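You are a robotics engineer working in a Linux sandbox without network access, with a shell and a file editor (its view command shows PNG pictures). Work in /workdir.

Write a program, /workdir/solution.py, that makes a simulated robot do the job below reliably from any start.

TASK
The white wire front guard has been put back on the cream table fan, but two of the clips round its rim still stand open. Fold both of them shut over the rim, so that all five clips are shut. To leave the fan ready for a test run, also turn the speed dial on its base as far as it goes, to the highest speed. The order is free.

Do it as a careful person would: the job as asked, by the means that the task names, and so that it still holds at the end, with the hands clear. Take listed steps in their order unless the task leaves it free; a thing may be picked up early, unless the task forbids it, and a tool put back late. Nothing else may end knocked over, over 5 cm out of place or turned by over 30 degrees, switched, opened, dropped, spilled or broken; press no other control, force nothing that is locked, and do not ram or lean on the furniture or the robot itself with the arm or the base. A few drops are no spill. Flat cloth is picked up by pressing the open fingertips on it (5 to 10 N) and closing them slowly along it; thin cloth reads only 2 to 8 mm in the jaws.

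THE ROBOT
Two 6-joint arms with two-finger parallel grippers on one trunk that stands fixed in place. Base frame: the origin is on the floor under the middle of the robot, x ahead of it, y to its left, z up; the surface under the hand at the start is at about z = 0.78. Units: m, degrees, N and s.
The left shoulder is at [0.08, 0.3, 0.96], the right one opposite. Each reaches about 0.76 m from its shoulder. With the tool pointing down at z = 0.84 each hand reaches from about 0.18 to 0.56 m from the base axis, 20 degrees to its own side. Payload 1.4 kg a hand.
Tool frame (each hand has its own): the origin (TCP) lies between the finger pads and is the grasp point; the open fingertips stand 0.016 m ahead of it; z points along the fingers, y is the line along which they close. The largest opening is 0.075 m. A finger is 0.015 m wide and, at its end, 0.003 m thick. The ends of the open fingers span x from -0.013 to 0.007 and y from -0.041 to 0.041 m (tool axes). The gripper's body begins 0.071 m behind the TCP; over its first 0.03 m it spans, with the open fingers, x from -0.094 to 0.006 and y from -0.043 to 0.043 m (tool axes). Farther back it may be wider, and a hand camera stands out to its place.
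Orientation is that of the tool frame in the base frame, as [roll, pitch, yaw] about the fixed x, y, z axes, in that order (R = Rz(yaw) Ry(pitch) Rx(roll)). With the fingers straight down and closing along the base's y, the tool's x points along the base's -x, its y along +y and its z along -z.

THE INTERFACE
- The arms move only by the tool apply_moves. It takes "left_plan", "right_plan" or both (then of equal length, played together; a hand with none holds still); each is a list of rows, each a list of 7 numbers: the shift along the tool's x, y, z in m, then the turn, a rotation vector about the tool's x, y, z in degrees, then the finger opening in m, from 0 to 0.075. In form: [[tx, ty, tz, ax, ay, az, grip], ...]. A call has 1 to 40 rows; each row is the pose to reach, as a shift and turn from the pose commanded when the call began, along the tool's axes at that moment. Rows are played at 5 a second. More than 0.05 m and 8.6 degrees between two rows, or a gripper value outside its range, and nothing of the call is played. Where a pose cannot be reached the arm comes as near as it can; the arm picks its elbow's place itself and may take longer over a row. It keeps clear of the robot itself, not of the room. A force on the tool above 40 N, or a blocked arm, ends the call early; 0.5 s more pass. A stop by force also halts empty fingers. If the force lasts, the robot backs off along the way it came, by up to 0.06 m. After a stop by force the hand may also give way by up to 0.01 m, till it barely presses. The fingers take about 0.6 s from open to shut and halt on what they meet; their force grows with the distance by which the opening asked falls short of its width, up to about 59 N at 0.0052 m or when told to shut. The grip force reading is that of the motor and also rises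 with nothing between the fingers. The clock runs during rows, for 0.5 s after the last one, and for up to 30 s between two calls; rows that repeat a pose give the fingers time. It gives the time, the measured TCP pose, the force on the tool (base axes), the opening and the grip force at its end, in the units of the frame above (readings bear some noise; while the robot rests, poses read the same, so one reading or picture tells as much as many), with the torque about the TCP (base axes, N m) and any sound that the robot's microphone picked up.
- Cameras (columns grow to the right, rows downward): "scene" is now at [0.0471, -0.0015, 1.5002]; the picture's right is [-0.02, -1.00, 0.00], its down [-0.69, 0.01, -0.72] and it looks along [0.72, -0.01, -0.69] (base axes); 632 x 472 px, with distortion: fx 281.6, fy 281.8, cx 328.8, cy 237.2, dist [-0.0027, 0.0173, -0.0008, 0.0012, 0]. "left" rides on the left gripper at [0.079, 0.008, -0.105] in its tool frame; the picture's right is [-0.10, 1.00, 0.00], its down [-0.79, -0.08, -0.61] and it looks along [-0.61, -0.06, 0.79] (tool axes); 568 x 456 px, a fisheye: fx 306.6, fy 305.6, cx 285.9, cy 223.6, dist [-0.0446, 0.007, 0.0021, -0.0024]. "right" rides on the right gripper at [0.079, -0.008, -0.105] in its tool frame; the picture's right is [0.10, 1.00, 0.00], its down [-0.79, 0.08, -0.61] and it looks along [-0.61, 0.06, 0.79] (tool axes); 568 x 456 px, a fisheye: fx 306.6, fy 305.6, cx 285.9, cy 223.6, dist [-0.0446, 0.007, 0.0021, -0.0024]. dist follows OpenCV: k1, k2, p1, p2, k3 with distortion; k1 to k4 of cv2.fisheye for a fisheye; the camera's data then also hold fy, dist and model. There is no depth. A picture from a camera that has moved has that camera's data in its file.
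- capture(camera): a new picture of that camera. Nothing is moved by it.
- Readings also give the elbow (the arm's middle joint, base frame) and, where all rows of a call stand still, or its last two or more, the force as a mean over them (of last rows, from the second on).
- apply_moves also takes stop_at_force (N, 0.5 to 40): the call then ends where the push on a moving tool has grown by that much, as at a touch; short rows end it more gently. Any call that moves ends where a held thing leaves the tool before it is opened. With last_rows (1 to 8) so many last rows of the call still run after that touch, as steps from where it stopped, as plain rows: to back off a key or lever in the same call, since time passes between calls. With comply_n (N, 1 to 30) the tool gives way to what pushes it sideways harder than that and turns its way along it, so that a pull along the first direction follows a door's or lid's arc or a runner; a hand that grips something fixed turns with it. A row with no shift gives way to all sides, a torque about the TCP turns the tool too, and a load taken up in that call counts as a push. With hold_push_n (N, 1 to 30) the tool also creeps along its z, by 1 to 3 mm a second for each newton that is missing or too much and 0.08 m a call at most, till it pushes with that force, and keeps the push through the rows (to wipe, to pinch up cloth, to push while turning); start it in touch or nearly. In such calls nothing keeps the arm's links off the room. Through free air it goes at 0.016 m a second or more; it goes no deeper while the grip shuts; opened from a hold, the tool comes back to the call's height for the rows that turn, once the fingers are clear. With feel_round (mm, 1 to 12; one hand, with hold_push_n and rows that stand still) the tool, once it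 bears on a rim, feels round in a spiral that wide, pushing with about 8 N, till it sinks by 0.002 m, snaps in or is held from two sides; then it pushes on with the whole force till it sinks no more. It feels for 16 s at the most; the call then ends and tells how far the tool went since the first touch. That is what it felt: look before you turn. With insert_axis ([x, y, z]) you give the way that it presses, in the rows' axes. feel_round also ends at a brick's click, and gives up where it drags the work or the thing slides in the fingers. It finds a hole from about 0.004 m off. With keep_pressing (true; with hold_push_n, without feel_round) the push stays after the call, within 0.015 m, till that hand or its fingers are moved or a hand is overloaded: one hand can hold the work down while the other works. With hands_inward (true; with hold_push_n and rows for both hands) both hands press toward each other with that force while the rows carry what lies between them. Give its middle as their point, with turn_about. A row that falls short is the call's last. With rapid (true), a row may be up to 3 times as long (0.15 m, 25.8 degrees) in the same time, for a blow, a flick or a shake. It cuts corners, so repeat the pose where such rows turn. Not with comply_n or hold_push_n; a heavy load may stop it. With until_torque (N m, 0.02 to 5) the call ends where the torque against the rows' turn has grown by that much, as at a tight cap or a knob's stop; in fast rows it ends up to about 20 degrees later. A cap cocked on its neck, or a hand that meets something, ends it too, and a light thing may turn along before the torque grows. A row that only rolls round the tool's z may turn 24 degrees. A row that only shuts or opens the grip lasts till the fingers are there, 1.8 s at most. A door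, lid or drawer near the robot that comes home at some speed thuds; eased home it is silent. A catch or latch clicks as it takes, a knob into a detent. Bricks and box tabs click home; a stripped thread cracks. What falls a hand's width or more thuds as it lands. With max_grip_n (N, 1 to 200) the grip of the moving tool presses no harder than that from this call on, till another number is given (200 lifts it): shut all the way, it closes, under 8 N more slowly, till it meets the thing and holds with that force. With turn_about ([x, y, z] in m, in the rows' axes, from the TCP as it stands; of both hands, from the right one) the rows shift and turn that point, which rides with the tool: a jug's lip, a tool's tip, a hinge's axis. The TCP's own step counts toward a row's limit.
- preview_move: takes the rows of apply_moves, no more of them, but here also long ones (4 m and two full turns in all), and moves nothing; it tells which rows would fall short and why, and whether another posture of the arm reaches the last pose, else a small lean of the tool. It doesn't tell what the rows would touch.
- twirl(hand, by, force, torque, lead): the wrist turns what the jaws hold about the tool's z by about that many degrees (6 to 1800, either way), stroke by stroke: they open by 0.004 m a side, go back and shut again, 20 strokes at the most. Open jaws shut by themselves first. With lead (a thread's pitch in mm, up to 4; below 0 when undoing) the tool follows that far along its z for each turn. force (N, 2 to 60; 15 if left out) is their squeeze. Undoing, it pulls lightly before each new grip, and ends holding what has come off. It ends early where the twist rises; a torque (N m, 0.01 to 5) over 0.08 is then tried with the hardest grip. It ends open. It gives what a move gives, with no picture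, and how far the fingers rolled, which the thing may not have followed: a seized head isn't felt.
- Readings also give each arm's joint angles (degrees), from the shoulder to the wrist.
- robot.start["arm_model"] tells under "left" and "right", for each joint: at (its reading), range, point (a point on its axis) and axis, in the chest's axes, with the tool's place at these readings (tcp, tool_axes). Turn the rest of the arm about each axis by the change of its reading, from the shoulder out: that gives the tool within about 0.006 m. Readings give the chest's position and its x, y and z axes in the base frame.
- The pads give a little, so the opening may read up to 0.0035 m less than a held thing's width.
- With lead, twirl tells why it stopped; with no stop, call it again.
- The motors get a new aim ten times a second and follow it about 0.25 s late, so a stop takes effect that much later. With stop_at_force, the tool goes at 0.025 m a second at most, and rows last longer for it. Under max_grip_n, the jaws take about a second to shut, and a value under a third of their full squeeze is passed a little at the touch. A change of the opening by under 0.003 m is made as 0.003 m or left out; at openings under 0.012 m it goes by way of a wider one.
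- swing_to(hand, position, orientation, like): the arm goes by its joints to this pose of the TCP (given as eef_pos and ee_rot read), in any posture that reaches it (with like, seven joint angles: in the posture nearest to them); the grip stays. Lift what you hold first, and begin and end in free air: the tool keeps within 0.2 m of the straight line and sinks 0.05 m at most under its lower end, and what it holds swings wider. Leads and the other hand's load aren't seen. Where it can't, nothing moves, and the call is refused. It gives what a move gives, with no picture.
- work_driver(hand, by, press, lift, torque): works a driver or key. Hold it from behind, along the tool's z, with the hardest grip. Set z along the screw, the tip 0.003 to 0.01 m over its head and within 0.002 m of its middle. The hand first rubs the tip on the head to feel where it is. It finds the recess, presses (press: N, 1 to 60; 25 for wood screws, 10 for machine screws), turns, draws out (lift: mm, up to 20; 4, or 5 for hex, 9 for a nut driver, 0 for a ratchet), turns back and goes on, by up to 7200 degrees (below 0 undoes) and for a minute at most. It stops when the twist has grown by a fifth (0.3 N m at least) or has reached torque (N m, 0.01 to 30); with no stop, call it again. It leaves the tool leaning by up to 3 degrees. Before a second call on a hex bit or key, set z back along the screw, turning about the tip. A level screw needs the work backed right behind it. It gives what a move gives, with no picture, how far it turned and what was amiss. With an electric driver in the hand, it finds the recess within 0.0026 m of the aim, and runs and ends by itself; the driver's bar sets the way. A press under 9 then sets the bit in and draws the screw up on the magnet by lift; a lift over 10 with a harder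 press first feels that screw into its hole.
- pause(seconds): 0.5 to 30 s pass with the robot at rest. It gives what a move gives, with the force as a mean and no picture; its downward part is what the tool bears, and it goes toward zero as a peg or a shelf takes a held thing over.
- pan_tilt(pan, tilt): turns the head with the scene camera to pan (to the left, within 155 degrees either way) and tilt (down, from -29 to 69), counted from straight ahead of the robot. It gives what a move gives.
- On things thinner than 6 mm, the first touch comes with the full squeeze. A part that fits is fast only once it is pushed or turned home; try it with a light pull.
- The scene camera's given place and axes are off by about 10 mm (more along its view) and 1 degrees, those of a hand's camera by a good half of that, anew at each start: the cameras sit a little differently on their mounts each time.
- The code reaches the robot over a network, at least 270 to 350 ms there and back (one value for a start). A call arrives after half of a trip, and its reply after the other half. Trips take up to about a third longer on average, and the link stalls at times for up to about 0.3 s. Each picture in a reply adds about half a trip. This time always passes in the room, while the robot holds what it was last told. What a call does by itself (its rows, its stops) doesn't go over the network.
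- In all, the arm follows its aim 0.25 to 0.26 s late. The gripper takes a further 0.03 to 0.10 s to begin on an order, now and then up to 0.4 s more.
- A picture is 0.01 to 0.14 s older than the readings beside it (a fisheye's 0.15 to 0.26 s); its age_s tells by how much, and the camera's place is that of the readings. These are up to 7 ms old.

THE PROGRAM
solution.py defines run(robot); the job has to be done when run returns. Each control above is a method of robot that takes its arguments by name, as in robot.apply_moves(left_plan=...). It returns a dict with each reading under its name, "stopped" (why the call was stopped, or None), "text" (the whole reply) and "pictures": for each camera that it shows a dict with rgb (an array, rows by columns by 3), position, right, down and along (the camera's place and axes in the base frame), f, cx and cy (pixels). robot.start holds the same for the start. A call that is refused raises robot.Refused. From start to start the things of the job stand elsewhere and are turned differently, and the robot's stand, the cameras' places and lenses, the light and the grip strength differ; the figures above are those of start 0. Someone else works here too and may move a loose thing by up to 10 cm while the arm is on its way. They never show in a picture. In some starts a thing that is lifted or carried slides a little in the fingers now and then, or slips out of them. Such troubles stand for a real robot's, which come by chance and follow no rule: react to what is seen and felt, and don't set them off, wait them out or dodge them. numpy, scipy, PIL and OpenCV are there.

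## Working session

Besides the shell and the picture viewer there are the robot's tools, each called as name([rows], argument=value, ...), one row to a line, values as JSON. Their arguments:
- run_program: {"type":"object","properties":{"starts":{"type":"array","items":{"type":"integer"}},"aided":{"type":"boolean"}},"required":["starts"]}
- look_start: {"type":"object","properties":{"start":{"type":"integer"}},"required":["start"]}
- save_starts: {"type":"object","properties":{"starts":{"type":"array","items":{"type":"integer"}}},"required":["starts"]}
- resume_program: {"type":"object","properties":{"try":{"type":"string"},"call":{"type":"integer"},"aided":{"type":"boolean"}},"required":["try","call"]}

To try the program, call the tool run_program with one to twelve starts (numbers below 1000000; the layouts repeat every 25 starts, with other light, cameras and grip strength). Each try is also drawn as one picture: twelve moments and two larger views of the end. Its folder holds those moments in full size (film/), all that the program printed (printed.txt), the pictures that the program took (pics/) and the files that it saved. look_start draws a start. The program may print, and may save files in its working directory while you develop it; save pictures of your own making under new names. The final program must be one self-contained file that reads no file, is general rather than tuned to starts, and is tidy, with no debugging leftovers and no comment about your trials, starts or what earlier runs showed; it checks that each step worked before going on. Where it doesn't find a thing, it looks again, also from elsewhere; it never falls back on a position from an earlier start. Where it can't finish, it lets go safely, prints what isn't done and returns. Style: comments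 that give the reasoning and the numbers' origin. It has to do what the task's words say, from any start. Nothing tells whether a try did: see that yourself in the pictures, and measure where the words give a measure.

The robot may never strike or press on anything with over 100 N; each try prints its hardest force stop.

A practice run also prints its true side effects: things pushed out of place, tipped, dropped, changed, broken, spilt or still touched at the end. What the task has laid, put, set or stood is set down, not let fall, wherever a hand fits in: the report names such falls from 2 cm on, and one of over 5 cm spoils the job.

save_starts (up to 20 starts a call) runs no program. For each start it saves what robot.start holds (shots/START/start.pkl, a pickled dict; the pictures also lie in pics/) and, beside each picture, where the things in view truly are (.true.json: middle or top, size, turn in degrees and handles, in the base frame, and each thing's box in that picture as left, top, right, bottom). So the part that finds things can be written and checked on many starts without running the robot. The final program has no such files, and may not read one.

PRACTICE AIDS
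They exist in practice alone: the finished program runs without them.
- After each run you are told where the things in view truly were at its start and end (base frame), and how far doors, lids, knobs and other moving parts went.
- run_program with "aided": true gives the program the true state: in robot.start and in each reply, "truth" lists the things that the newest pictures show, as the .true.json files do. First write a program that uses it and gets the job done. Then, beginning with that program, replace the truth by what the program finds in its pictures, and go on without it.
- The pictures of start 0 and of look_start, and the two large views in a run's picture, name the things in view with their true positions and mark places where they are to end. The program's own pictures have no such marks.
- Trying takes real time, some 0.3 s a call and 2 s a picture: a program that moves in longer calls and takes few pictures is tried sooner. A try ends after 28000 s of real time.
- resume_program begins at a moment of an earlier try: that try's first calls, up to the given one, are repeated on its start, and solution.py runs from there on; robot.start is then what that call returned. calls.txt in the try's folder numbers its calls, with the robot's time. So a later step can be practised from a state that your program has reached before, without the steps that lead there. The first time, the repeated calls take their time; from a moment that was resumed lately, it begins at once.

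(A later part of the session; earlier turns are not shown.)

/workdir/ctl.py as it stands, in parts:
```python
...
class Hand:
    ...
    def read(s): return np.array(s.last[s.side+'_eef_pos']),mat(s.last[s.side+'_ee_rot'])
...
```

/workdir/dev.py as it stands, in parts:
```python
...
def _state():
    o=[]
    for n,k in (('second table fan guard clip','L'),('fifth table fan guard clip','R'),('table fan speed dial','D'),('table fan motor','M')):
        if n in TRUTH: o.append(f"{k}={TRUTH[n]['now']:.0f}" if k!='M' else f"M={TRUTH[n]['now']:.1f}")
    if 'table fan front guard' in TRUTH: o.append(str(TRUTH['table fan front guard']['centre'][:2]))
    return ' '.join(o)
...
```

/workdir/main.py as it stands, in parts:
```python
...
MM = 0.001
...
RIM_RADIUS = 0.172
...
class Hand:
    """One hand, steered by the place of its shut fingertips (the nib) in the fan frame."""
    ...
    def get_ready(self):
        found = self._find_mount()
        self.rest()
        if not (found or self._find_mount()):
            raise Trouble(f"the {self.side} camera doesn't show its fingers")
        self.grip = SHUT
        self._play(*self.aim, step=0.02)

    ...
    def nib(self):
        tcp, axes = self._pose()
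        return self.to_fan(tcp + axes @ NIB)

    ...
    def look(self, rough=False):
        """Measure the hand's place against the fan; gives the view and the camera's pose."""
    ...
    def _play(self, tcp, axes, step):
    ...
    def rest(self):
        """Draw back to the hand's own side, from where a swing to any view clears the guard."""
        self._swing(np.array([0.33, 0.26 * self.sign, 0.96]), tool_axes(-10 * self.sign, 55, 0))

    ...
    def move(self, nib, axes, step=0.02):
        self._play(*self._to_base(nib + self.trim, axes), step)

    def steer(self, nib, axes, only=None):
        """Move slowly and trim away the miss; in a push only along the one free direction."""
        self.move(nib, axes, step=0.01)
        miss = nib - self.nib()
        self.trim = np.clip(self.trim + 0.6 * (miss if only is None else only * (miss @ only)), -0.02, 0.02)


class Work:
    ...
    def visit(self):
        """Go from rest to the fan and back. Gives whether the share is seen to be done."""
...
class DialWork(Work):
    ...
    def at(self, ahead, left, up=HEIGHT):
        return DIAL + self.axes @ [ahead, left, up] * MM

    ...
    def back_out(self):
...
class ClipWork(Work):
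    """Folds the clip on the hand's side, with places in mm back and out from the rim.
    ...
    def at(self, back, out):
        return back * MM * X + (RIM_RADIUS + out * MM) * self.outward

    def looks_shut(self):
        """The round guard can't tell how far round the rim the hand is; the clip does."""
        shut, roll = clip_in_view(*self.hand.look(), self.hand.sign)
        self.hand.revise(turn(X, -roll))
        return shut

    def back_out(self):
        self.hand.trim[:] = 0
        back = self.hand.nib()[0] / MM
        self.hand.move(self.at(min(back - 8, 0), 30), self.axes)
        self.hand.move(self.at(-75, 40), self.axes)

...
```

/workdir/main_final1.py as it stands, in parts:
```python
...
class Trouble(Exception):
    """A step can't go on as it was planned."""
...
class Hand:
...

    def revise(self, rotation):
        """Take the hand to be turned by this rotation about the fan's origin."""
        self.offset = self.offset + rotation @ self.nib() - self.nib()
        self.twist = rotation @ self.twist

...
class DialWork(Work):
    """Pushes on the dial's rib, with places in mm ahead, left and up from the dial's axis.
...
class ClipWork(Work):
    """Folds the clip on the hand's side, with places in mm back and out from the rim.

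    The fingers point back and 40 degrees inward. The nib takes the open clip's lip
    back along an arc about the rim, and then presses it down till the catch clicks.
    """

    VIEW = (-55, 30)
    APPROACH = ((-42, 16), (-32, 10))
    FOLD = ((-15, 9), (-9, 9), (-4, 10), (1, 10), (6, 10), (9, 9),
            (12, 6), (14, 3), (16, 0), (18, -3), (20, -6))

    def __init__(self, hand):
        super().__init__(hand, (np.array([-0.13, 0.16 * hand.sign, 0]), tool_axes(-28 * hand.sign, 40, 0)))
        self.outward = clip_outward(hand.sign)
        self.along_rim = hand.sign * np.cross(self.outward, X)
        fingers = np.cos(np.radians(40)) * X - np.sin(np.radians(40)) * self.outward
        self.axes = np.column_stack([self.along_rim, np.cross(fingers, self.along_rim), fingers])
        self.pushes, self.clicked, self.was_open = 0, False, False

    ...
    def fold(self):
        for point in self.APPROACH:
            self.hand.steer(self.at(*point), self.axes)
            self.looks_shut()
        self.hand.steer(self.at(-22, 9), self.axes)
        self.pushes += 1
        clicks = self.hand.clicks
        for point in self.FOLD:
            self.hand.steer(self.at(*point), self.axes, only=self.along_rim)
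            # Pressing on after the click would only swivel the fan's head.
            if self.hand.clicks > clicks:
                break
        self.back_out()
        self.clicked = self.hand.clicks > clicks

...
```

View /workdir/v/m.png

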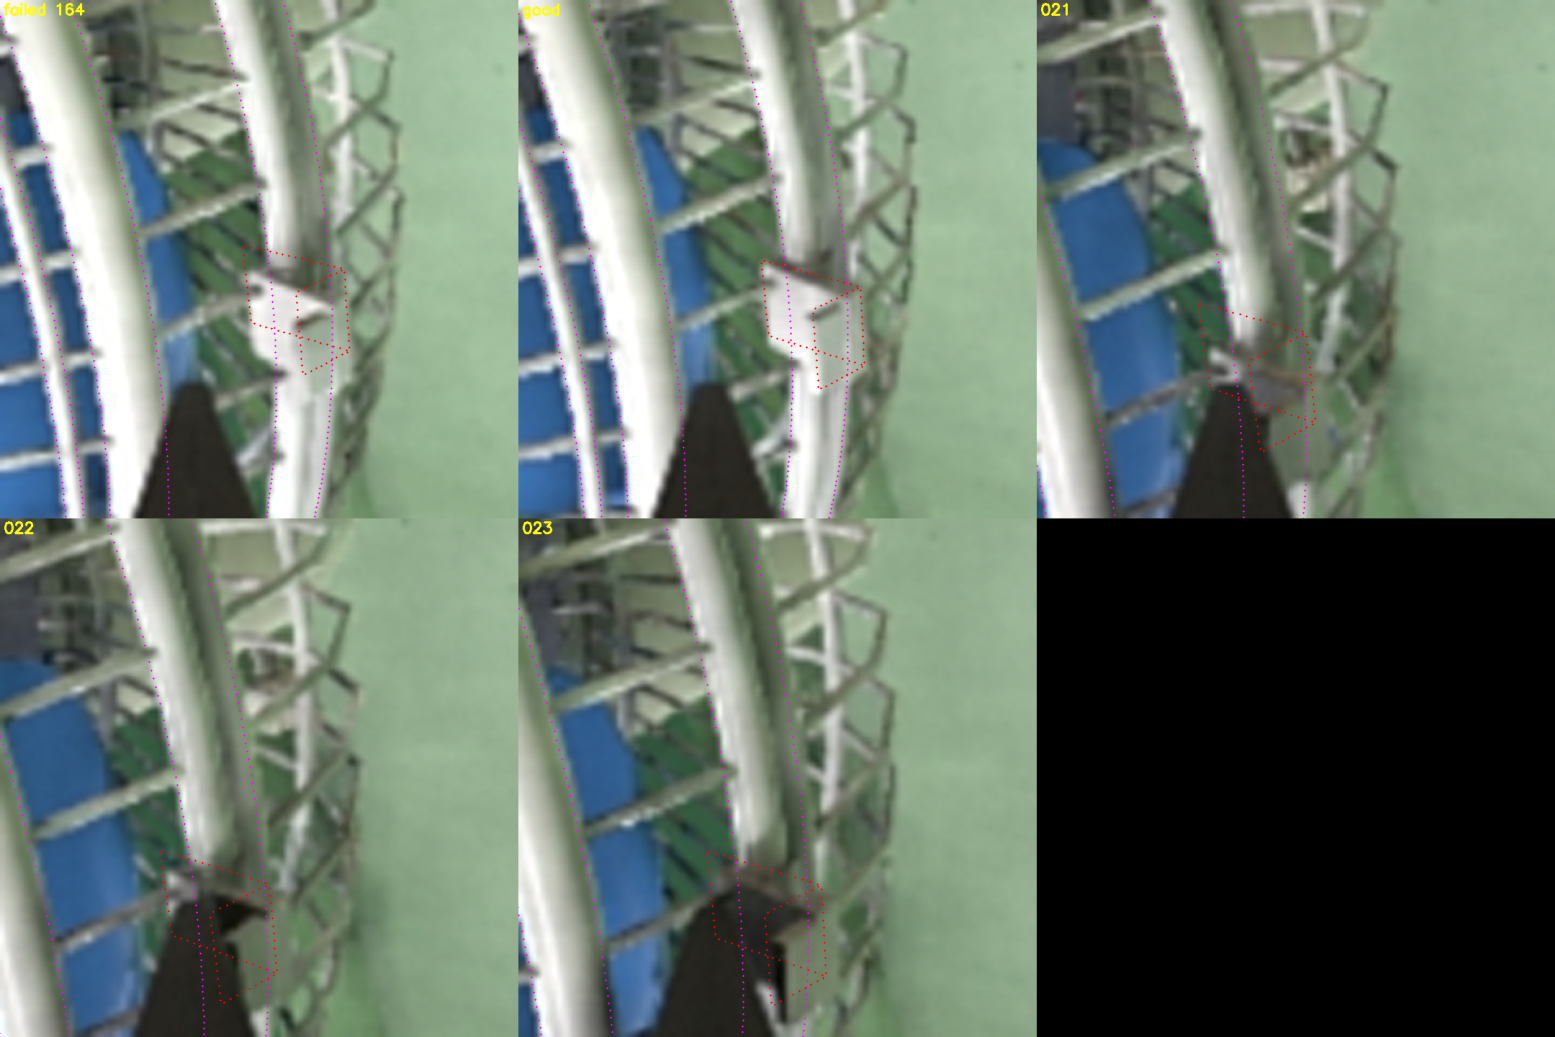

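```bash
cd /workdir && cat > clipstat.py <<'EOF'
import sys,re,numpy as np
for r in sys.argv[1:]:
    T=open(r+'/trace.txt').read().split('\n')
    k=0
    for i,l in enumerate(T):
        if l.startswith('   want [-22.'):
            rows=[];j=i
            while j<len(T) and (T[j].startswith('   want') or T[j].startswith('look')) :
                if T[j].startswith('   want'):
                    A=[float(x) for x in re.findall(r'-?\d+\.?\d*',T[j])[:12]]
                    if A[0]<-30: break
                    rows.append(f"{A[3]:5.1f},{A[4]:4.1f}"+('*' if 'click' in T[j] else ' '))
                j+=1
            print(r[5:].ljust(12),'RL??'[min(k,3)],'|'.join(rows)); k+=1
EOF
python clipstat.py runs/014_* runs/015_* runs/016_* runs/017_* runs/020_* | sort -k2,2 -s
```

```text
014_start0   ? -22.2, 9.0 |-14.8, 9.2 | -9.6, 9.5 | -4.9,10.1 |  0.4,11.2 |  5.3,11.9 |  6.7,10.6 |  7.9,10.4*
014_start3   ? -22.1, 8.4 |-15.2, 8.6 | -9.8, 8.1 | -5.5, 7.4 | -1.3, 8.3 |  3.7,10.2 |  6.8,10.8 |  9.9, 8.0*
014_start5   ? -21.3, 9.9 |-15.1, 8.7 |-10.4, 8.4 | -7.0, 8.4 | -0.9,10.3 |  4.8,10.4*
015_start6   ? -20.6,10.9 |-13.8, 9.1 | -8.8, 8.7 | -4.0, 8.8 |  0.7, 8.9 |  5.8, 9.3 |  8.7, 7.6*
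015_start7   ? -22.3, 9.1 |-15.2, 9.0 | -8.8, 9.3 | -4.9, 8.6 |  0.4, 8.6 |  5.5, 9.2 |  7.8, 9.0 |  9.5, 6.9 | 10.7, 6.5*
015_start7   ? -22.0, 8.6 |-14.4, 9.4 | -9.8, 8.7 | -5.8, 9.6 | -0.2,11.0 |  4.7,11.8 |  6.3,11.0 |  8.8,10.6*
016_start0   ? -22.2, 8.8 |-15.4, 8.5 | -9.5, 8.3 | -4.6, 8.2 |  0.1, 8.5 |  5.2, 9.0 |  8.1, 8.8 |  9.4, 6.7 | 10.9, 5.9*
016_start0   ? -21.9,10.0 |-16.1, 8.4 | -9.7, 8.1 | -5.2, 9.1 |  0.0, 9.7 |  3.6,10.5 |  6.4,10.0 |  7.9, 9.1*
014_start0   L -22.8, 8.7 |-15.4, 8.8 |-10.0, 8.9 | -4.4, 8.2 |  0.3, 8.6 |  6.0, 9.3 |  7.6, 8.1 |  9.3, 6.5 | 10.2, 5.7*
014_start2   L -23.1, 9.3 |-14.4, 8.9 | -9.8, 8.1 | -4.6, 8.4 | -0.1, 9.5 |  5.2, 9.6 |  7.3, 9.3 |  9.0, 8.3 | 10.1, 7.8*
014_start3   L -21.6, 9.8 |-14.9,10.1 | -9.1,13.3 | -3.4,14.8 |  2.6,14.9 |  6.7,14.3 |  8.3,12.5 | 10.4,10.6*
014_start5   L -21.8, 9.8 |-14.4, 9.1 | -7.6,12.9 | -1.1,14.0 |  4.0,13.6 |  8.9,13.5 | 11.7,12.4 | 13.7,10.0*
015_start3   L -22.6, 9.0 |-14.3, 9.4 | -9.5, 8.3 | -5.4, 7.9 | -1.0, 8.9 |  4.9, 9.8 |  8.3, 8.8*
015_start6   L -21.9, 9.2 |-14.3, 9.2 | -8.8,12.8 | -2.8,14.8 |  2.9,14.1 |  7.4,12.7 |  8.9,11.3 | 11.2,10.1*
015_start7   L -20.5,18.8 
015_start8   L -20.7, 9.6 |-15.2, 8.8 | -9.8, 8.4 | -4.9, 9.1 | -0.4, 9.2 |  4.3,10.0 |  7.5, 9.9 |  9.2, 7.8 | 10.3, 7.9*
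016_start0   L -21.6,43.7 
016_start9   L -21.9, 9.3 |-15.1, 9.2 | -9.5, 9.4 | -5.0, 9.8 | -0.2,10.2 |  4.9,11.1 |  6.3,10.6 |  8.9, 9.8*
014_start0   R -21.4,24.4 
014_start2   R -21.4, 9.1 |-14.6, 9.4 | -9.5, 9.7 | -4.3, 9.6 |  0.2,10.0 |  5.4,10.8 |  7.6, 9.2 |  9.1, 8.0 |  9.8, 6.8*
014_start3   R -21.3,23.8 
014_start5   R -20.4,21.5 
015_start3   R -22.2, 9.6 |-14.2, 8.8 | -9.6,11.8 | -1.5,13.9 |  2.6,13.9 |  6.5,13.4 |  9.0,12.2 | 10.8,10.5 | 11.4, 9.9*
015_start6   R -25.0,25.1 
015_start7   R -21.8,22.7 
015_start8   R -22.4, 9.0 |-15.1, 9.2 | -9.2, 9.2 | -3.6, 9.2 |  1.3, 9.3 |  5.9, 9.0 |  8.1, 9.2 | 10.4, 7.4*
016_start0   R -22.0,20.5 
016_start9   R -20.8, 9.5 |-14.3, 9.6 | -9.3, 8.6 | -4.5, 9.9 |  0.2, 9.5 |  5.6, 9.6 |  9.0, 9.1*
016_start12  ? -20.8, 9.8 |-14.3, 9.5 | -9.6, 9.2 | -5.4, 9.7 | -0.1,11.2 |  5.4,11.3 |  7.0,11.4*
016_start13  ? -20.9,10.8 |-14.8, 7.8 | -9.2, 7.7 | -5.5, 9.0 |  0.1,10.2 |  5.5,11.4 |  7.3,10.0 |  8.2, 9.4*
020_start20  ? -23.0, 9.7 |-15.3, 8.5 | -9.9, 7.4 | -5.5, 8.2 |  0.5, 9.9 |  5.2,10.3 |  8.1,10.7 |  9.0, 8.0*
016_start11  L -22.0, 9.0 |-13.3,10.6 | -9.2,12.7 | -3.3,15.2 |  2.8,15.0 |  7.6,14.9 | 11.5,13.7 | 14.7,11.7 | 17.4, 9.8 | 20.2, 7.7*
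016_start12  L -20.6, 9.4 |-14.4, 8.4 | -9.7,11.2 | -4.8,12.6 |  1.2,12.2 |  7.0,10.9 |  8.2,10.4 | 10.4, 8.5*
016_start13  L -22.8, 8.9 |-14.2, 8.7 | -8.8, 9.2 | -3.3, 9.6 |  1.5, 9.7 |  6.0,10.2 |  8.9, 9.1*
016_start14  L -21.2,10.3 |-15.0,10.3 | -9.9,10.1 | -5.0,10.2 | -1.5,10.4 |  4.2,10.5 |  5.3,10.2 |  6.7, 9.2 |  8.1, 8.4*
017_start29  L -21.8,10.3 |-15.5, 9.2 | -9.3, 8.9 | -4.6, 9.5 | -0.8,10.4 |  4.3,11.2 |  7.7,10.3*
017_start32  L -20.7,10.6 |-15.2, 8.9 |-10.0, 9.1 | -4.9, 8.9 | -0.5, 8.7 |  4.9, 9.2 |  7.4, 9.0 |  9.7, 7.2*
020_start20  L -21.6, 9.0 |-15.4, 9.0 |-11.7, 9.9 | -6.2,13.6 |  0.4,13.7 |  6.3,13.2 |  9.8,11.7*
016_start11  R -21.9, 9.4 |-15.3, 8.3 | -9.8, 8.6 | -5.1, 7.4 | -0.4, 8.3 |  5.6, 9.2 |  8.8, 8.9 | 10.1, 6.7*
016_start12  R -22.3,46.0 
016_start13  R -21.3,21.0 
016_start14  R -20.3, 9.7 |-14.3, 9.6 | -8.0, 7.9 | -3.8, 8.3 |  0.6, 9.5 |  5.4, 9.9 |  8.5, 9.8 |  9.6, 7.9 | 11.1, 6.0*
017_start29  R -21.6, 9.6 |-15.6, 8.5 |-11.4,10.0 | -4.8,13.4 |  1.7,13.0 |  6.8,11.8 |  9.1,11.6 | 11.5, 9.7*
017_start32  R -22.4, 8.1 |-14.1, 9.1 |-10.2,10.7 | -3.4,12.8 |  2.0,12.7 |  6.5,12.4 |  8.7,11.5 | 10.8,10.2 | 11.6, 9.5*
020_start20  R -20.0,26.5 
```

```bash
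cd /workdir && cat > exp.py <<'EOF'

# ======== experiment: one push on each clip, with an aiming error ========
OLD=((-15, 9), (-9, 9), (-4, 10), (1, 10), (6, 10), (9, 9),(12, 6), (14, 3), (16, 0), (18, -3), (20, -6))
ARC=((-15, 9), (-11, 10), (-8, 12), (-4, 13), (1, 12.5), (6, 10.5), (9, 9),(12, 6), (14, 3), (16, 0), (18, -3), (20, -6))
def peek(w):
    h=w.hand; o,t=h.offset.copy(),h.twist.copy(); B=np.array([X,w.outward]); a=B@(h.nib()-RIM_RADIUS*w.outward)/MM
    try: h.look(); b=B@(h.nib()-RIM_RADIUS*w.outward)/MM
    except Trouble: b=a*np.nan
    h.offset,h.twist=o,t
    c=TRUTH['second table fan guard clip' if h.sign>0 else 'fifth table fan guard clip']['now']
    return f"{a[0]:.0f},{a[1]:.1f}>{b[0]:.0f},{b[1]:.1f}@{c:.0f}"
def xfold(self):
    path,bias=self.plan; out=[]
    for point in self.APPROACH:
        self.hand.steer(self.at(point[0],point[1]+bias), self.axes); self.looks_shut()
    self.hand.steer(self.at(-22, 9+bias), self.axes)
    self.pushes=9; clicks=self.hand.clicks
    for k,point in enumerate(path):
        self.hand.steer(self.at(point[0],point[1]+bias), self.axes, only=self.along_rim)
        if point[0] in (-15,-4,6) or self.hand.clicks>clicks: out.append(peek(self))
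        if self.hand.clicks>clicks: break
    self.back_out()
    print('\nEXP',self.hand.side,'ARC' if path is not OLD else 'OLD',bias,'click at' if self.hand.clicks>clicks else 'NO CLICK',point,' | '.join(out))
def xdo(self):
    self.close_in=True
    self.hand.move(self.at(-75, 40), self.axes); self.looks_shut()
    self.hand.steer(self.at(*self.VIEW), self.axes); self.looks_shut()
    xfold(self); return True
ClipWork.do=xdo
def _run(robot):
    for side,plan in plans(robot):
        h=Hand(robot,side)
        if h.reply[side+'_finger_gap']<0.05: h.rest(); h._play(*h.aim,step=0.02); h._play(*h.aim,step=0.02)
        h.get_ready(); w=ClipWork(h); w.plan=plan; w.visit()
EOF
mk(){ cat main.py dev.py exp.py > solution.py; echo "def plans(robot): return $1" >> solution.py; python -c "import solution"; }
mk "[('right',(ARC,-3)),('left',(ARC,-3))]"
```

```text
(no output)
```

resume_program(try="019_start20", call=95, aided=true)

```text
start 20: the program ran to its end; ended at 272 s after 75 calls; force stops 0; side effects: none; picture: runs/024_start20/film.png
truly, at the start (base frame, m): second table fan guard clip middle [0.586, 0.119, 1.125], turned to 100.0 degrees (shut 0.0, open 100.0); fifth table fan guard clip middle [0.586, -0.219, 1.125], turned to 100.0 degrees (shut 0.0, open 100.0); table fan speed dial middle [0.665, -0.05, 0.825], turned to 0.0 degrees (shut 0.0, open 120.0); second pedestal fan guard clip middle [0.617, 0.307, 0.84], turned to 100.0 degrees (shut 0.0, open 100.0); fourth table fan guard clip middle [0.599, -0.154, 0.927], turned to 0.0 degrees (shut 0.0, open 100.0); third table fan guard clip middle [0.599, 0.054, 0.927], turned to 0.0 degrees (shut 0.0, open 100.0); table fan front guard middle [0.561, -0.05, 1.07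], turned -90.0 degrees; table fan rotor nut middle [0.581, -0.05, 1.07], turned -90.0 degrees; table fan rotor middle [0.621, -0.065, 1.059], turned -90.0 degrees; table fan guard screw middle [0.666, -0.05, 1.014], turned -90.0 degrees; third pedestal fan guard clip middle [0.657, 0.587, 0.84], turned to 100.0 degrees (shut 0.0, open 100.0); table fan rear guard middle [0.631, -0.05, 1.07], turned -90.0 degrees; spares drawer middle [0.544, -0.013, 0.647], slid to 0.0 (shut 0.0, open 0.36); pedestal fan guard screw middle [0.616, 0.662, 0.793], turned 0.0 degrees; table fan middle [0.745, -0.05, 0.894], turned 0.0 degrees
truly, at the end (base frame, m): second table fan guard clip middle [0.599, 0.118, 1.124], turned to -0.0 degrees (shut 0.0, open 100.0); fifth table fan guard clip middle [0.599, -0.218, 1.124], turned to 0.0 degrees (shut 0.0, open 100.0); table fan speed dial middle [0.665, -0.05, 0.825], turned to 120.0 degrees (shut 0.0, open 120.0); fourth table fan guard clip middle [0.599, -0.154, 0.927], turned to 0.0 degrees (shut 0.0, open 100.0); second pedestal fan guard clip middle [0.617, 0.307, 0.84], turned to 100.0 degrees (shut 0.0, open 100.0); table fan front guard middle [0.561, -0.05, 1.07], turned -90.0 degrees; third table fan guard clip middle [0.599, 0.054, 0.927], turned to 0.0 degrees (shut 0.0, open 100.0); table fan rotor nut middle [0.581, -0.05, 1.07], turned -90.0 degrees; table fan rotor middle [0.621, -0.065, 1.059], turned -90.0 degrees; table fan rear guard middle [0.631, -0.05, 1.07], turned -90.0 degrees; table fan guard screw middle [0.666, -0.05, 1.014], turned -90.0 degrees; table fan guard screw middle [0.666, 0.006, 1.07], turned -90.0 degrees; first table fan guard clip middle [0.599, -0.05, 1.247], turned to -0.0 degrees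 (shut 0.0, open 100.0)
truly, parts that move: second table fan guard clip turns from 0 (shut) to 100 (open) degrees: 100 at the start, -0 to 100 on the way, -0 at the end; fifth table fan guard clip turns from 0 (shut) to 100 (open) degrees: 100 at the start, 0 to 100 on the way, 0 at the end; table fan speed dial turns from 0 (shut) to 120 (open) degrees: 0 at the start, 0 to 120 on the way, 120 at the end; second pedestal fan guard clip turns from 0 (shut) to 100 (open) degrees: 100 at the start, 100 to 100 on the way, 100 at the end; fourth table fan guard clip turns from 0 (shut) to 100 (open) degrees: 0 at the start, 0 to 0 on the way, 0 at the end; third table fan guard clip turns from 0 (shut) to 100 (open) degrees: 0 at the start, 0 to 0 on the way, 0 at the end; third pedestal fan guard clip turns from 0 (shut) to 100 (open) degrees: 100 at the start, 100 to 100 on the way, 100 at the end; spares drawer slides from 0 (shut) to 360 (open) mm: 0 at the start, 0 to 0 on the way, 0 at the end
oooo
EXP right ARC -3 click at (9, 9) -15,6.2>-16,6.7@100 | -4,8.4>-4,7.3@73 | 6,7.4>6,7.7@17 | 9,5.8>9,6.8@0
oooo
EXP left ARC -3 click at (12, 6) -15,4.9>-18,6.7@100 | -6,6.9>-8,6.5@88 | 4,9.0>1,10.8@12 | 10,6.9>8,10.2@-0
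```

```bash
cd /workdir && cat > mk.sh <<'EOF'
cat main.py dev.py exp.py > solution.py; echo "def plans(robot): return $1" >> solution.py; python -c "import solution"
EOF
sh mk.sh "[('right',(ARC,3)),('left',(OLD,-3))]"
```

```text
(no output)
```

resume_program(try="019_start20", call=95, aided=true)

```text
start 20: the program ran to its end; ended at 278 s after 78 calls; force stops 0; side effects: none; picture: runs/025_start20/film.png
truly, at the start (base frame, m): second table fan guard clip middle [0.586, 0.119, 1.125], turned to 100.0 degrees (shut 0.0, open 100.0); fifth table fan guard clip middle [0.586, -0.219, 1.125], turned to 100.0 degrees (shut 0.0, open 100.0); table fan speed dial middle [0.665, -0.05, 0.825], turned to 0.0 degrees (shut 0.0, open 120.0); second pedestal fan guard clip middle [0.617, 0.307, 0.84], turned to 100.0 degrees (shut 0.0, open 100.0); fourth table fan guard clip middle [0.599, -0.154, 0.927], turned to 0.0 degrees (shut 0.0, open 100.0); third table fan guard clip middle [0.599, 0.054, 0.927], turned to 0.0 degrees (shut 0.0, open 100.0); table fan front guard middle [0.561, -0.05, 1.07], turned -90.0 degrees; table fan rotor nut middle [0.581, -0.05, 1.07], turned -90.0 degrees; table fan rotor middle [0.621, -0.065, 1.059], turned -90.0 degrees; table fan guard screw middle [0.666, -0.05, 1.014], turned -90.0 degrees; third pedestal fan guard clip middle [0.657, 0.587, 0.84], turned to 100.0 degrees (shut 0.0, open 100.0); table fan rear guard middle [0.631, -0.05, 1.07], turned -90.0 degrees; spares drawer middle [0.544, -0.013, 0.647], slid to 0.0 (shut 0.0, open 0.36); pedestal fan guard screw middle [0.616, 0.662, 0.793], turned 0.0 degrees; table fan middle [0.745, -0.05, 0.894], turned 0.0 degrees
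truly, at the end (base frame, m): second table fan guard clip middle [0.599, 0.118, 1.124], turned to -0.0 degrees (shut 0.0, open 100.0); fifth table fan guard clip middle [0.586, -0.219, 1.125], turned to 100.0 degrees (shut 0.0, open 100.0); table fan speed dial middle [0.665, -0.05, 0.825], turned to 120.0 degrees (shut 0.0, open 120.0); fourth table fan guard clip middle [0.599, -0.154, 0.927], turned to 0.0 degrees (shut 0.0, open 100.0); second pedestal fan guard clip middle [0.617, 0.307, 0.84], turned to 100.0 degrees (shut 0.0, open 100.0); table fan front guard middle [0.561, -0.05, 1.07], turned -90.0 degrees; third table fan guard clip middle [0.599, 0.054, 0.927], turned to 0.0 degrees (shut 0.0, open 100.0); table fan rotor nut middle [0.581, -0.05, 1.07], turned -90.0 degrees; table fan rotor middle [0.621, -0.065, 1.059], turned -90.0 degrees; table fan rear guard middle [0.631, -0.05, 1.07], turned -90.0 degrees; table fan guard screw middle [0.666, -0.05, 1.014], turned -90.0 degrees; table fan guard screw middle [0.666, 0.006, 1.07], turned -90.0 degrees; first table fan guard clip middle [0.599, -0.05, 1.247], turned to -0.0 degrees (shut 0.0, open 100.0)
truly, parts that move: second table fan guard clip turns from 0 (shut) to 100 (open) degrees: 100 at the start, -0 to 100 on the way, -0 at the end; fifth table fan guard clip turns from 0 (shut) to 100 (open) degrees: 100 at the start, 100 to 100 on the way, 100 at the end; table fan speed dial turns from 0 (shut) to 120 (open) degrees: 0 at the start, 0 to 120 on the way, 120 at the end; second pedestal fan guard clip turns from 0 (shut) to 100 (open) degrees: 100 at the start, 100 to 100 on the way, 100 at the end; fourth table fan guard clip turns from 0 (shut) to 100 (open) degrees: 0 at the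 start, 0 to 0 on the way, 0 at the end; third table fan guard clip turns from 0 (shut) to 100 (open) degrees: 0 at the start, 0 to 0 on the way, 0 at the end; third pedestal fan guard clip turns from 0 (shut) to 100 (open) degrees: 100 at the start, 100 to 100 on the way, 100 at the end; spares drawer slides from 0 (shut) to 360 (open) mm: 0 at the start, 0 to 0 on the way, 0 at the end
oooo
EXP right ARC 3 NO CLICK (20, -6) -15,12.2>-15,12.6@100 | -3,14.3>-4,12.7@100 | 7,13.1>7,13.7@100
oooo
EXP left OLD -3 click at (12, 6) -15,4.7>-18,4.5@100 | -6,6.2>-8,4.4@91 | 3,9.1>1,10.4@12 | 9,7.1>8,8.9@-0
```

```bash
cd /workdir && sh mk.sh "[('right',(OLD,3)),('left',(ARC,3))]"
```

```text
(no output)
```

resume_program(try="019_start20", call=95, aided=true)

```text
start 20: the program ran to its end; ended at 277 s after 78 calls; force stops 0; side effects: none; picture: runs/026_start20/film.png
truly, at the start (base frame, m): second table fan guard clip middle [0.586, 0.119, 1.125], turned to 100.0 degrees (shut 0.0, open 100.0); fifth table fan guard clip middle [0.586, -0.219, 1.125], turned to 100.0 degrees (shut 0.0, open 100.0); table fan speed dial middle [0.665, -0.05, 0.825], turned to 0.0 degrees (shut 0.0, open 120.0); second pedestal fan guard clip middle [0.617, 0.307, 0.84], turned to 100.0 degrees (shut 0.0, open 100.0); fourth table fan guard clip middle [0.599, -0.154, 0.927], turned to 0.0 degrees (shut 0.0, open 100.0); third table fan guard clip middle [0.599, 0.054, 0.927], turned to 0.0 degrees (shut 0.0, open 100.0); table fan front guard middle [0.561, -0.05, 1.07], turned -90.0 degrees; table fan rotor nut middle [0.581, -0.05, 1.07], turned -90.0 degrees; table fan rotor middle [0.621, -0.065, 1.059], turned -90.0 degrees; table fan guard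 screw middle [0.666, -0.05, 1.014], turned -90.0 degrees; third pedestal fan guard clip middle [0.657, 0.587, 0.84], turned to 100.0 degrees (shut 0.0, open 100.0); table fan rear guard middle [0.631, -0.05, 1.07], turned -90.0 degrees; spares drawer middle [0.544, -0.013, 0.647], slid to 0.0 (shut 0.0, open 0.36); pedestal fan guard screw middle [0.616, 0.662, 0.793], turned 0.0 degrees; table fan middle [0.745, -0.05, 0.894], turned 0.0 degrees
truly, at the end (base frame, m): second table fan guard clip middle [0.599, 0.118, 1.124], turned to -0.0 degrees (shut 0.0, open 100.0); fifth table fan guard clip middle [0.586, -0.219, 1.125], turned to 100.0 degrees (shut 0.0, open 100.0); table fan speed dial middle [0.665, -0.05, 0.825], turned to 120.0 degrees (shut 0.0, open 120.0); fourth table fan guard clip middle [0.599, -0.154, 0.927], turned to 0.0 degrees (shut 0.0, open 100.0); second pedestal fan guard clip middle [0.617, 0.307, 0.84], turned to 100.0 degrees (shut 0.0, open 100.0); table fan front guard middle [0.561, -0.05, 1.07], turned -90.0 degrees; third table fan guard clip middle [0.599, 0.054, 0.927], turned to 0.0 degrees (shut 0.0, open 100.0); table fan rotor nut middle [0.581, -0.05, 1.07], turned -90.0 degrees; table fan rotor middle [0.621, -0.065, 1.059], turned -90.0 degrees; table fan rear guard middle [0.631, -0.05, 1.07], turned -90.0 degrees; table fan guard screw middle [0.666, -0.05, 1.014], turned -90.0 degrees; table fan guard screw middle [0.666, 0.006, 1.07], turned -90.0 degrees; first table fan guard clip middle [0.599, -0.05, 1.247], turned to -0.0 degrees (shut 0.0, open 100.0)
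truly, parts that move: second table fan guard clip turns from 0 (shut) to 100 (open) degrees: 100 at the start, 0 to 100 on the way, -0 at the end; fifth table fan guard clip turns from 0 (shut) to 100 (open) degrees: 100 at the start, 100 to 100 on the way, 100 at the end; table fan speed dial turns from 0 (shut) to 120 (open) degrees: 0 at the start, 0 to 120 on the way, 120 at the end; second pedestal fan guard clip turns from 0 (shut) to 100 (open) degrees: 100 at the start, 100 to 100 on the way, 100 at the end; fourth table fan guard clip turns from 0 (shut) to 100 (open) degrees: 0 at the start, 0 to 0 on the way, 0 at the end; third table fan guard clip turns from 0 (shut) to 100 (open) degrees: 0 at the start, 0 to 0 on the way, 0 at the end; third pedestal fan guard clip turns from 0 (shut) to 100 (open) degrees: 100 at the start, 100 to 100 on the way, 100 at the end; spares drawer slides from 0 (shut) to 360 (open) mm: 0 at the start, 0 to 0 on the way, 0 at the end
oooo
EXP right OLD 3 NO CLICK (20, -6) -15,11.8>-15,12.1@100 | -3,12.8>-4,13.2@100 | 6,12.8>6,12.7@100
oooo
EXP left ARC 3 click at (12, 6) -15,11.5>-17,12.4@100 | -5,16.8>-7,17.8@63 | 5,13.8>4,15.1@19 | 10,11.1>9,13.5@0
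```

```bash
cd /workdir && cmp main.py main_final1.py && python - <<'EOF'
s=open('main.py').read()
def rep(a,b):
    global s
    assert s.count(a)==1,(s.count(a),a)
    s=s.replace(a,b)
rep('''    The fingers point back and 40 degrees inward. The nib takes the open clip's lip
    back along an arc about the rim, and then presses it down till the catch clicks.
    """

    VIEW = (-55, 30)
    APPROACH = ((-42, 16), (-32, 10))
    FOLD = ((-15, 9), (-9, 9), (-4, 10), (1, 10), (6, 10), (9, 9),
            (12, 6), (14, 3), (16, 0), (18, -3), (20, -6))
''','''    The fingers point back and 40 degrees inward. The nib goes in under the open clip's
    lip, midway between passing over it (12 mm out) and jamming at the hinge (5 mm).
    It lifts the lip along its arc about the rim, which keeps the lever long, and then
    presses the clip down till the catch clicks.
    """

    VIEW = (-55, 30)
    APPROACH = ((-42, 16), (-32, 10))
    LIFT = ((-15, 8.5), (-11, 9), (-8, 11), (-4, 12.5), (1, 12), (6, 10))
    PRESS = ((9, 9), (12, 6), (14, 3), (16, 0), (18, -3), (20, -6))
''')
rep('''        self.hand.steer(self.at(-22, 9), self.axes)
        self.pushes += 1
        clicks = self.hand.clicks
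        for point in self.FOLD:
            self.hand.steer(self.at(*point), self.axes, only=self.along_rim)
            # Pressing on after the click would only swivel the fan's head.
            if self.hand.clicks > clicks:
                break
        self.back_out()
''','''        self.hand.steer(self.at(-22, 8.5), self.axes)
        clicks = self.hand.clicks
        for point in self.LIFT + self.PRESS:
            self.hand.steer(self.at(*point), self.axes, only=self.along_rim)
            # Pressing on after the click would only swivel the fan's head.
            if self.hand.clicks > clicks:
                break
            # So would a nib that is caught before the rim; a free one has passed it by now.
            if point == self.LIFT[-1] and self.hand.seen_nib()[0] < -4 * MM:
                raise Trouble(f"the guard gives way instead of the {self.hand.side} clip")
        self.pushes += 1
        self.back_out()
''')
rep('''    def revise(self, rotation):
''','''    def seen_nib(self):
        """Where the camera shows the nib. Nothing is revised by it, as a push bends the arm."""
        kept = self.offset, self.twist
        self.look()
        nib = self.nib()
        self.offset, self.twist = kept
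        return nib

    def revise(self, rotation):
''')
open('main.py','w').write(s)
EOF
cat > jam.py <<'EOF'

# ======== experiment: the first push on each clip is aimed far too near the hinge ========
_at=ClipWork.at; _fold=ClipWork.fold
def at(self,back,out): return _at(self,back,out+(getattr(self,'bias',0) if -35<back<8 and out<20 else 0))
ClipWork.at=at
def fold(self):
    self.bias=0 if hasattr(self,'bias') else -7
    try: _fold(self)
    finally: self.bias=0; print(' after push:',_state())
ClipWork.fold=fold
_seen=Hand.seen_nib
def seen(self):
    n=_seen(self); print(' seen back %.1f'%(n[0]/MM),end=''); return n
Hand.seen_nib=seen
DialWork.visit=lambda self: True
_gr=Hand.get_ready
def gr(h):
    if h.reply[h.side+'_finger_gap']<0.05: h.rest(); h._play(*h.aim,step=0.02); h._play(*h.aim,step=0.02)
    _gr(h)
Hand.get_ready=gr
EOF
cat main.py dev.py jam.py > solution.py && python -c "import solution" && echo ok
```

```text
ok
```

resume_program(try="019_start20", call=95, aided=true)

```text
start 20: the program ran to its end; ended at 311 s after 97 calls; force stops 0; side effects: none; picture: runs/027_start20/film.png
truly, at the start (base frame, m): second table fan guard clip middle [0.586, 0.119, 1.125], turned to 100.0 degrees (shut 0.0, open 100.0); fifth table fan guard clip middle [0.586, -0.219, 1.125], turned to 100.0 degrees (shut 0.0, open 100.0); table fan speed dial middle [0.665, -0.05, 0.825], turned to 0.0 degrees (shut 0.0, open 120.0); second pedestal fan guard clip middle [0.617, 0.307, 0.84], turned to 100.0 degrees (shut 0.0, open 100.0); fourth table fan guard clip middle [0.599, -0.154, 0.927], turned to 0.0 degrees (shut 0.0, open 100.0); third table fan guard clip middle [0.599, 0.054, 0.927], turned to 0.0 degrees (shut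 0.0, open 100.0); table fan front guard middle [0.561, -0.05, 1.07], turned -90.0 degrees; table fan rotor nut middle [0.581, -0.05, 1.07], turned -90.0 degrees; table fan rotor middle [0.621, -0.065, 1.059], turned -90.0 degrees; table fan guard screw middle [0.666, -0.05, 1.014], turned -90.0 degrees; third pedestal fan guard clip middle [0.657, 0.587, 0.84], turned to 100.0 degrees (shut 0.0, open 100.0); table fan rear guard middle [0.631, -0.05, 1.07], turned -90.0 degrees; spares drawer middle [0.544, -0.013, 0.647], slid to 0.0 (shut 0.0, open 0.36); pedestal fan guard screw middle [0.616, 0.662, 0.793], turned 0.0 degrees; table fan middle [0.745, -0.05, 0.894], turned 0.0 degrees
truly, at the end (base frame, m): second table fan guard clip middle [0.601, 0.121, 1.124], turned to -0.0 degrees (shut 0.0, open 100.0); fifth table fan guard clip middle [0.596, -0.215, 1.124], turned to -0.0 degrees (shut 0.0, open 100.0); table fan speed dial middle [0.665, -0.05, 0.825], turned to 120.0 degrees (shut 0.0, open 120.0); fourth table fan guard clip middle [0.597, -0.151, 0.927], turned to 0.0 degrees (shut 0.0, open 100.0); second pedestal fan guard clip middle [0.617, 0.307, 0.84], turned to 100.0 degrees (shut 0.0, open 100.0); table fan front guard middle [0.561, -0.047, 1.07], turned -91.0 degrees; third table fan guard clip middle [0.6, 0.056, 0.927], turned to 0.0 degrees (shut 0.0, open 100.0); table fan rotor nut middle [0.581, -0.047, 1.07], turned -91.0 degrees; table fan rotor middle [0.621, -0.063, 1.059], turned -91.0 degrees; table fan rear guard middle [0.631, -0.048, 1.07], turned -91.0 degrees; table fan guard screw middle [0.666, -0.048, 1.014], turned -91.0 degrees; first table fan guard clip middle [0.599, -0.047, 1.247], turned to -0.0 degrees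 (shut 0.0, open 100.0)
truly, parts that move: second table fan guard clip turns from 0 (shut) to 100 (open) degrees: 100 at the start, -0 to 100 on the way, -0 at the end; fifth table fan guard clip turns from 0 (shut) to 100 (open) degrees: 100 at the start, -0 to 100 on the way, -0 at the end; table fan speed dial turns from 0 (shut) to 120 (open) degrees: 0 at the start, 0 to 120 on the way, 120 at the end; second pedestal fan guard clip turns from 0 (shut) to 100 (open) degrees: 100 at the start, 100 to 100 on the way, 100 at the end; fourth table fan guard clip turns from 0 (shut) to 100 (open) degrees: 0 at the start, 0 to 0 on the way, 0 at the end; third table fan guard clip turns from 0 (shut) to 100 (open) degrees: 0 at the start, 0 to 0 on the way, 0 at the end; third pedestal fan guard clip turns from 0 (shut) to 100 (open) degrees: 100 at the start, 100 to 100 on the way, 100 at the end; spares drawer slides from 0 (shut) to 360 (open) mm: 0 at the start, 0 to 0 on the way, 0 at the end
oooo after push: L=100 R=100 D=120 M=-0.0 [0.561, -0.05]
ssoooo seen back -7.6 after push: L=99 R=-0 D=120 M=-0.7 [0.561, -0.047]
Backing off: the guard gives way instead of the left clip
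oooo seen back 5.1 after push: L=11 R=-0 D=120 M=-0.8 [0.561, -0.047]
ssBoth clips are shut and the dial is at its stop.
```

```bash
cd /workdir && cp main.py solution.py && cp main.py main_final2.py && python -c "import solution" && awk 'length>110{print FNR": "length}' solution.py; grep -c -E "pickle|truth|open\(" solution.py; sed -n '/^class ClipWork/,/^def run/p' solution.py
```

```text
0
class ClipWork(Work):
    """Folds the clip on the hand's side, with places in mm back and out from the rim.

    The fingers point back and 40 degrees inward. The nib goes in under the open clip's
    lip, midway between passing over it (12 mm out) and jamming at the hinge (5 mm).
    It lifts the lip along its arc about the rim, which keeps the lever long, and then
    presses the clip down till the catch clicks.
    """

    VIEW = (-55, 30)
    APPROACH = ((-42, 16), (-32, 10))
    LIFT = ((-15, 8.5), (-11, 9), (-8, 11), (-4, 12.5), (1, 12), (6, 10))
    PRESS = ((9, 9), (12, 6), (14, 3), (16, 0), (18, -3), (20, -6))

    def __init__(self, hand):
        super().__init__(hand, (np.array([-0.13, 0.16 * hand.sign, 0]), tool_axes(-28 * hand.sign, 40, 0)))
        self.outward = clip_outward(hand.sign)
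        self.along_rim = hand.sign * np.cross(self.outward, X)
        fingers = np.cos(np.radians(40)) * X - np.sin(np.radians(40)) * self.outward
        self.axes = np.column_stack([self.along_rim, np.cross(fingers, self.along_rim), fingers])
        self.pushes, self.clicked, self.was_open = 0, False, False

    def at(self, back, out):
        return back * MM * X + (RIM_RADIUS + out * MM) * self.outward

    def looks_shut(self):
        """The round guard can't tell how far round the rim the hand is; the clip does."""
        shut, roll = clip_in_view(*self.hand.look(), self.hand.sign)
        self.hand.revise(turn(X, -roll))
        return shut

    def back_out(self):
        self.hand.trim[:] = 0
        back = self.hand.nib()[0] / MM
        self.hand.move(self.at(min(back - 8, 0), 30), self.axes)
        self.hand.move(self.at(-75, 40), self.axes)

    def fold(self):
        for point in self.APPROACH:
            self.hand.steer(self.at(*point), self.axes)
            self.looks_shut()
        self.hand.steer(self.at(-22, 8.5), self.axes)
        clicks = self.hand.clicks
        for point in self.LIFT + self.PRESS:
            self.hand.steer(self.at(*point), self.axes, only=self.along_rim)
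            # Pressing on after the click would only swivel the fan's head.
            if self.hand.clicks > clicks:
                break
            # So would a nib that is caught before the rim; a free one has passed it by now.
            if point == self.LIFT[-1] and self.hand.seen_nib()[0] < -4 * MM:
                raise Trouble(f"the guard gives way instead of the {self.hand.side} clip")
        self.pushes += 1
        self.back_out()
        self.clicked = self.hand.clicks > clicks

    def do(self):
        self.close_in = True
        self.hand.move(self.at(-75, 40), self.axes)
        for pushes in range(PUSHES + 1):
            self.looks_shut()
            self.hand.steer(self.at(*self.VIEW), self.axes)
            shut = self.looks_shut()
            self.was_open |= self.clicked or not shut
            # A clip that only rests on its catch looks shut too: it takes a click, or a second full push.
            done = shut and (self.clicked or self.pushes >= 2)
            if done or pushes == PUSHES:
                return done
            self.fold()


def run(robot):
```

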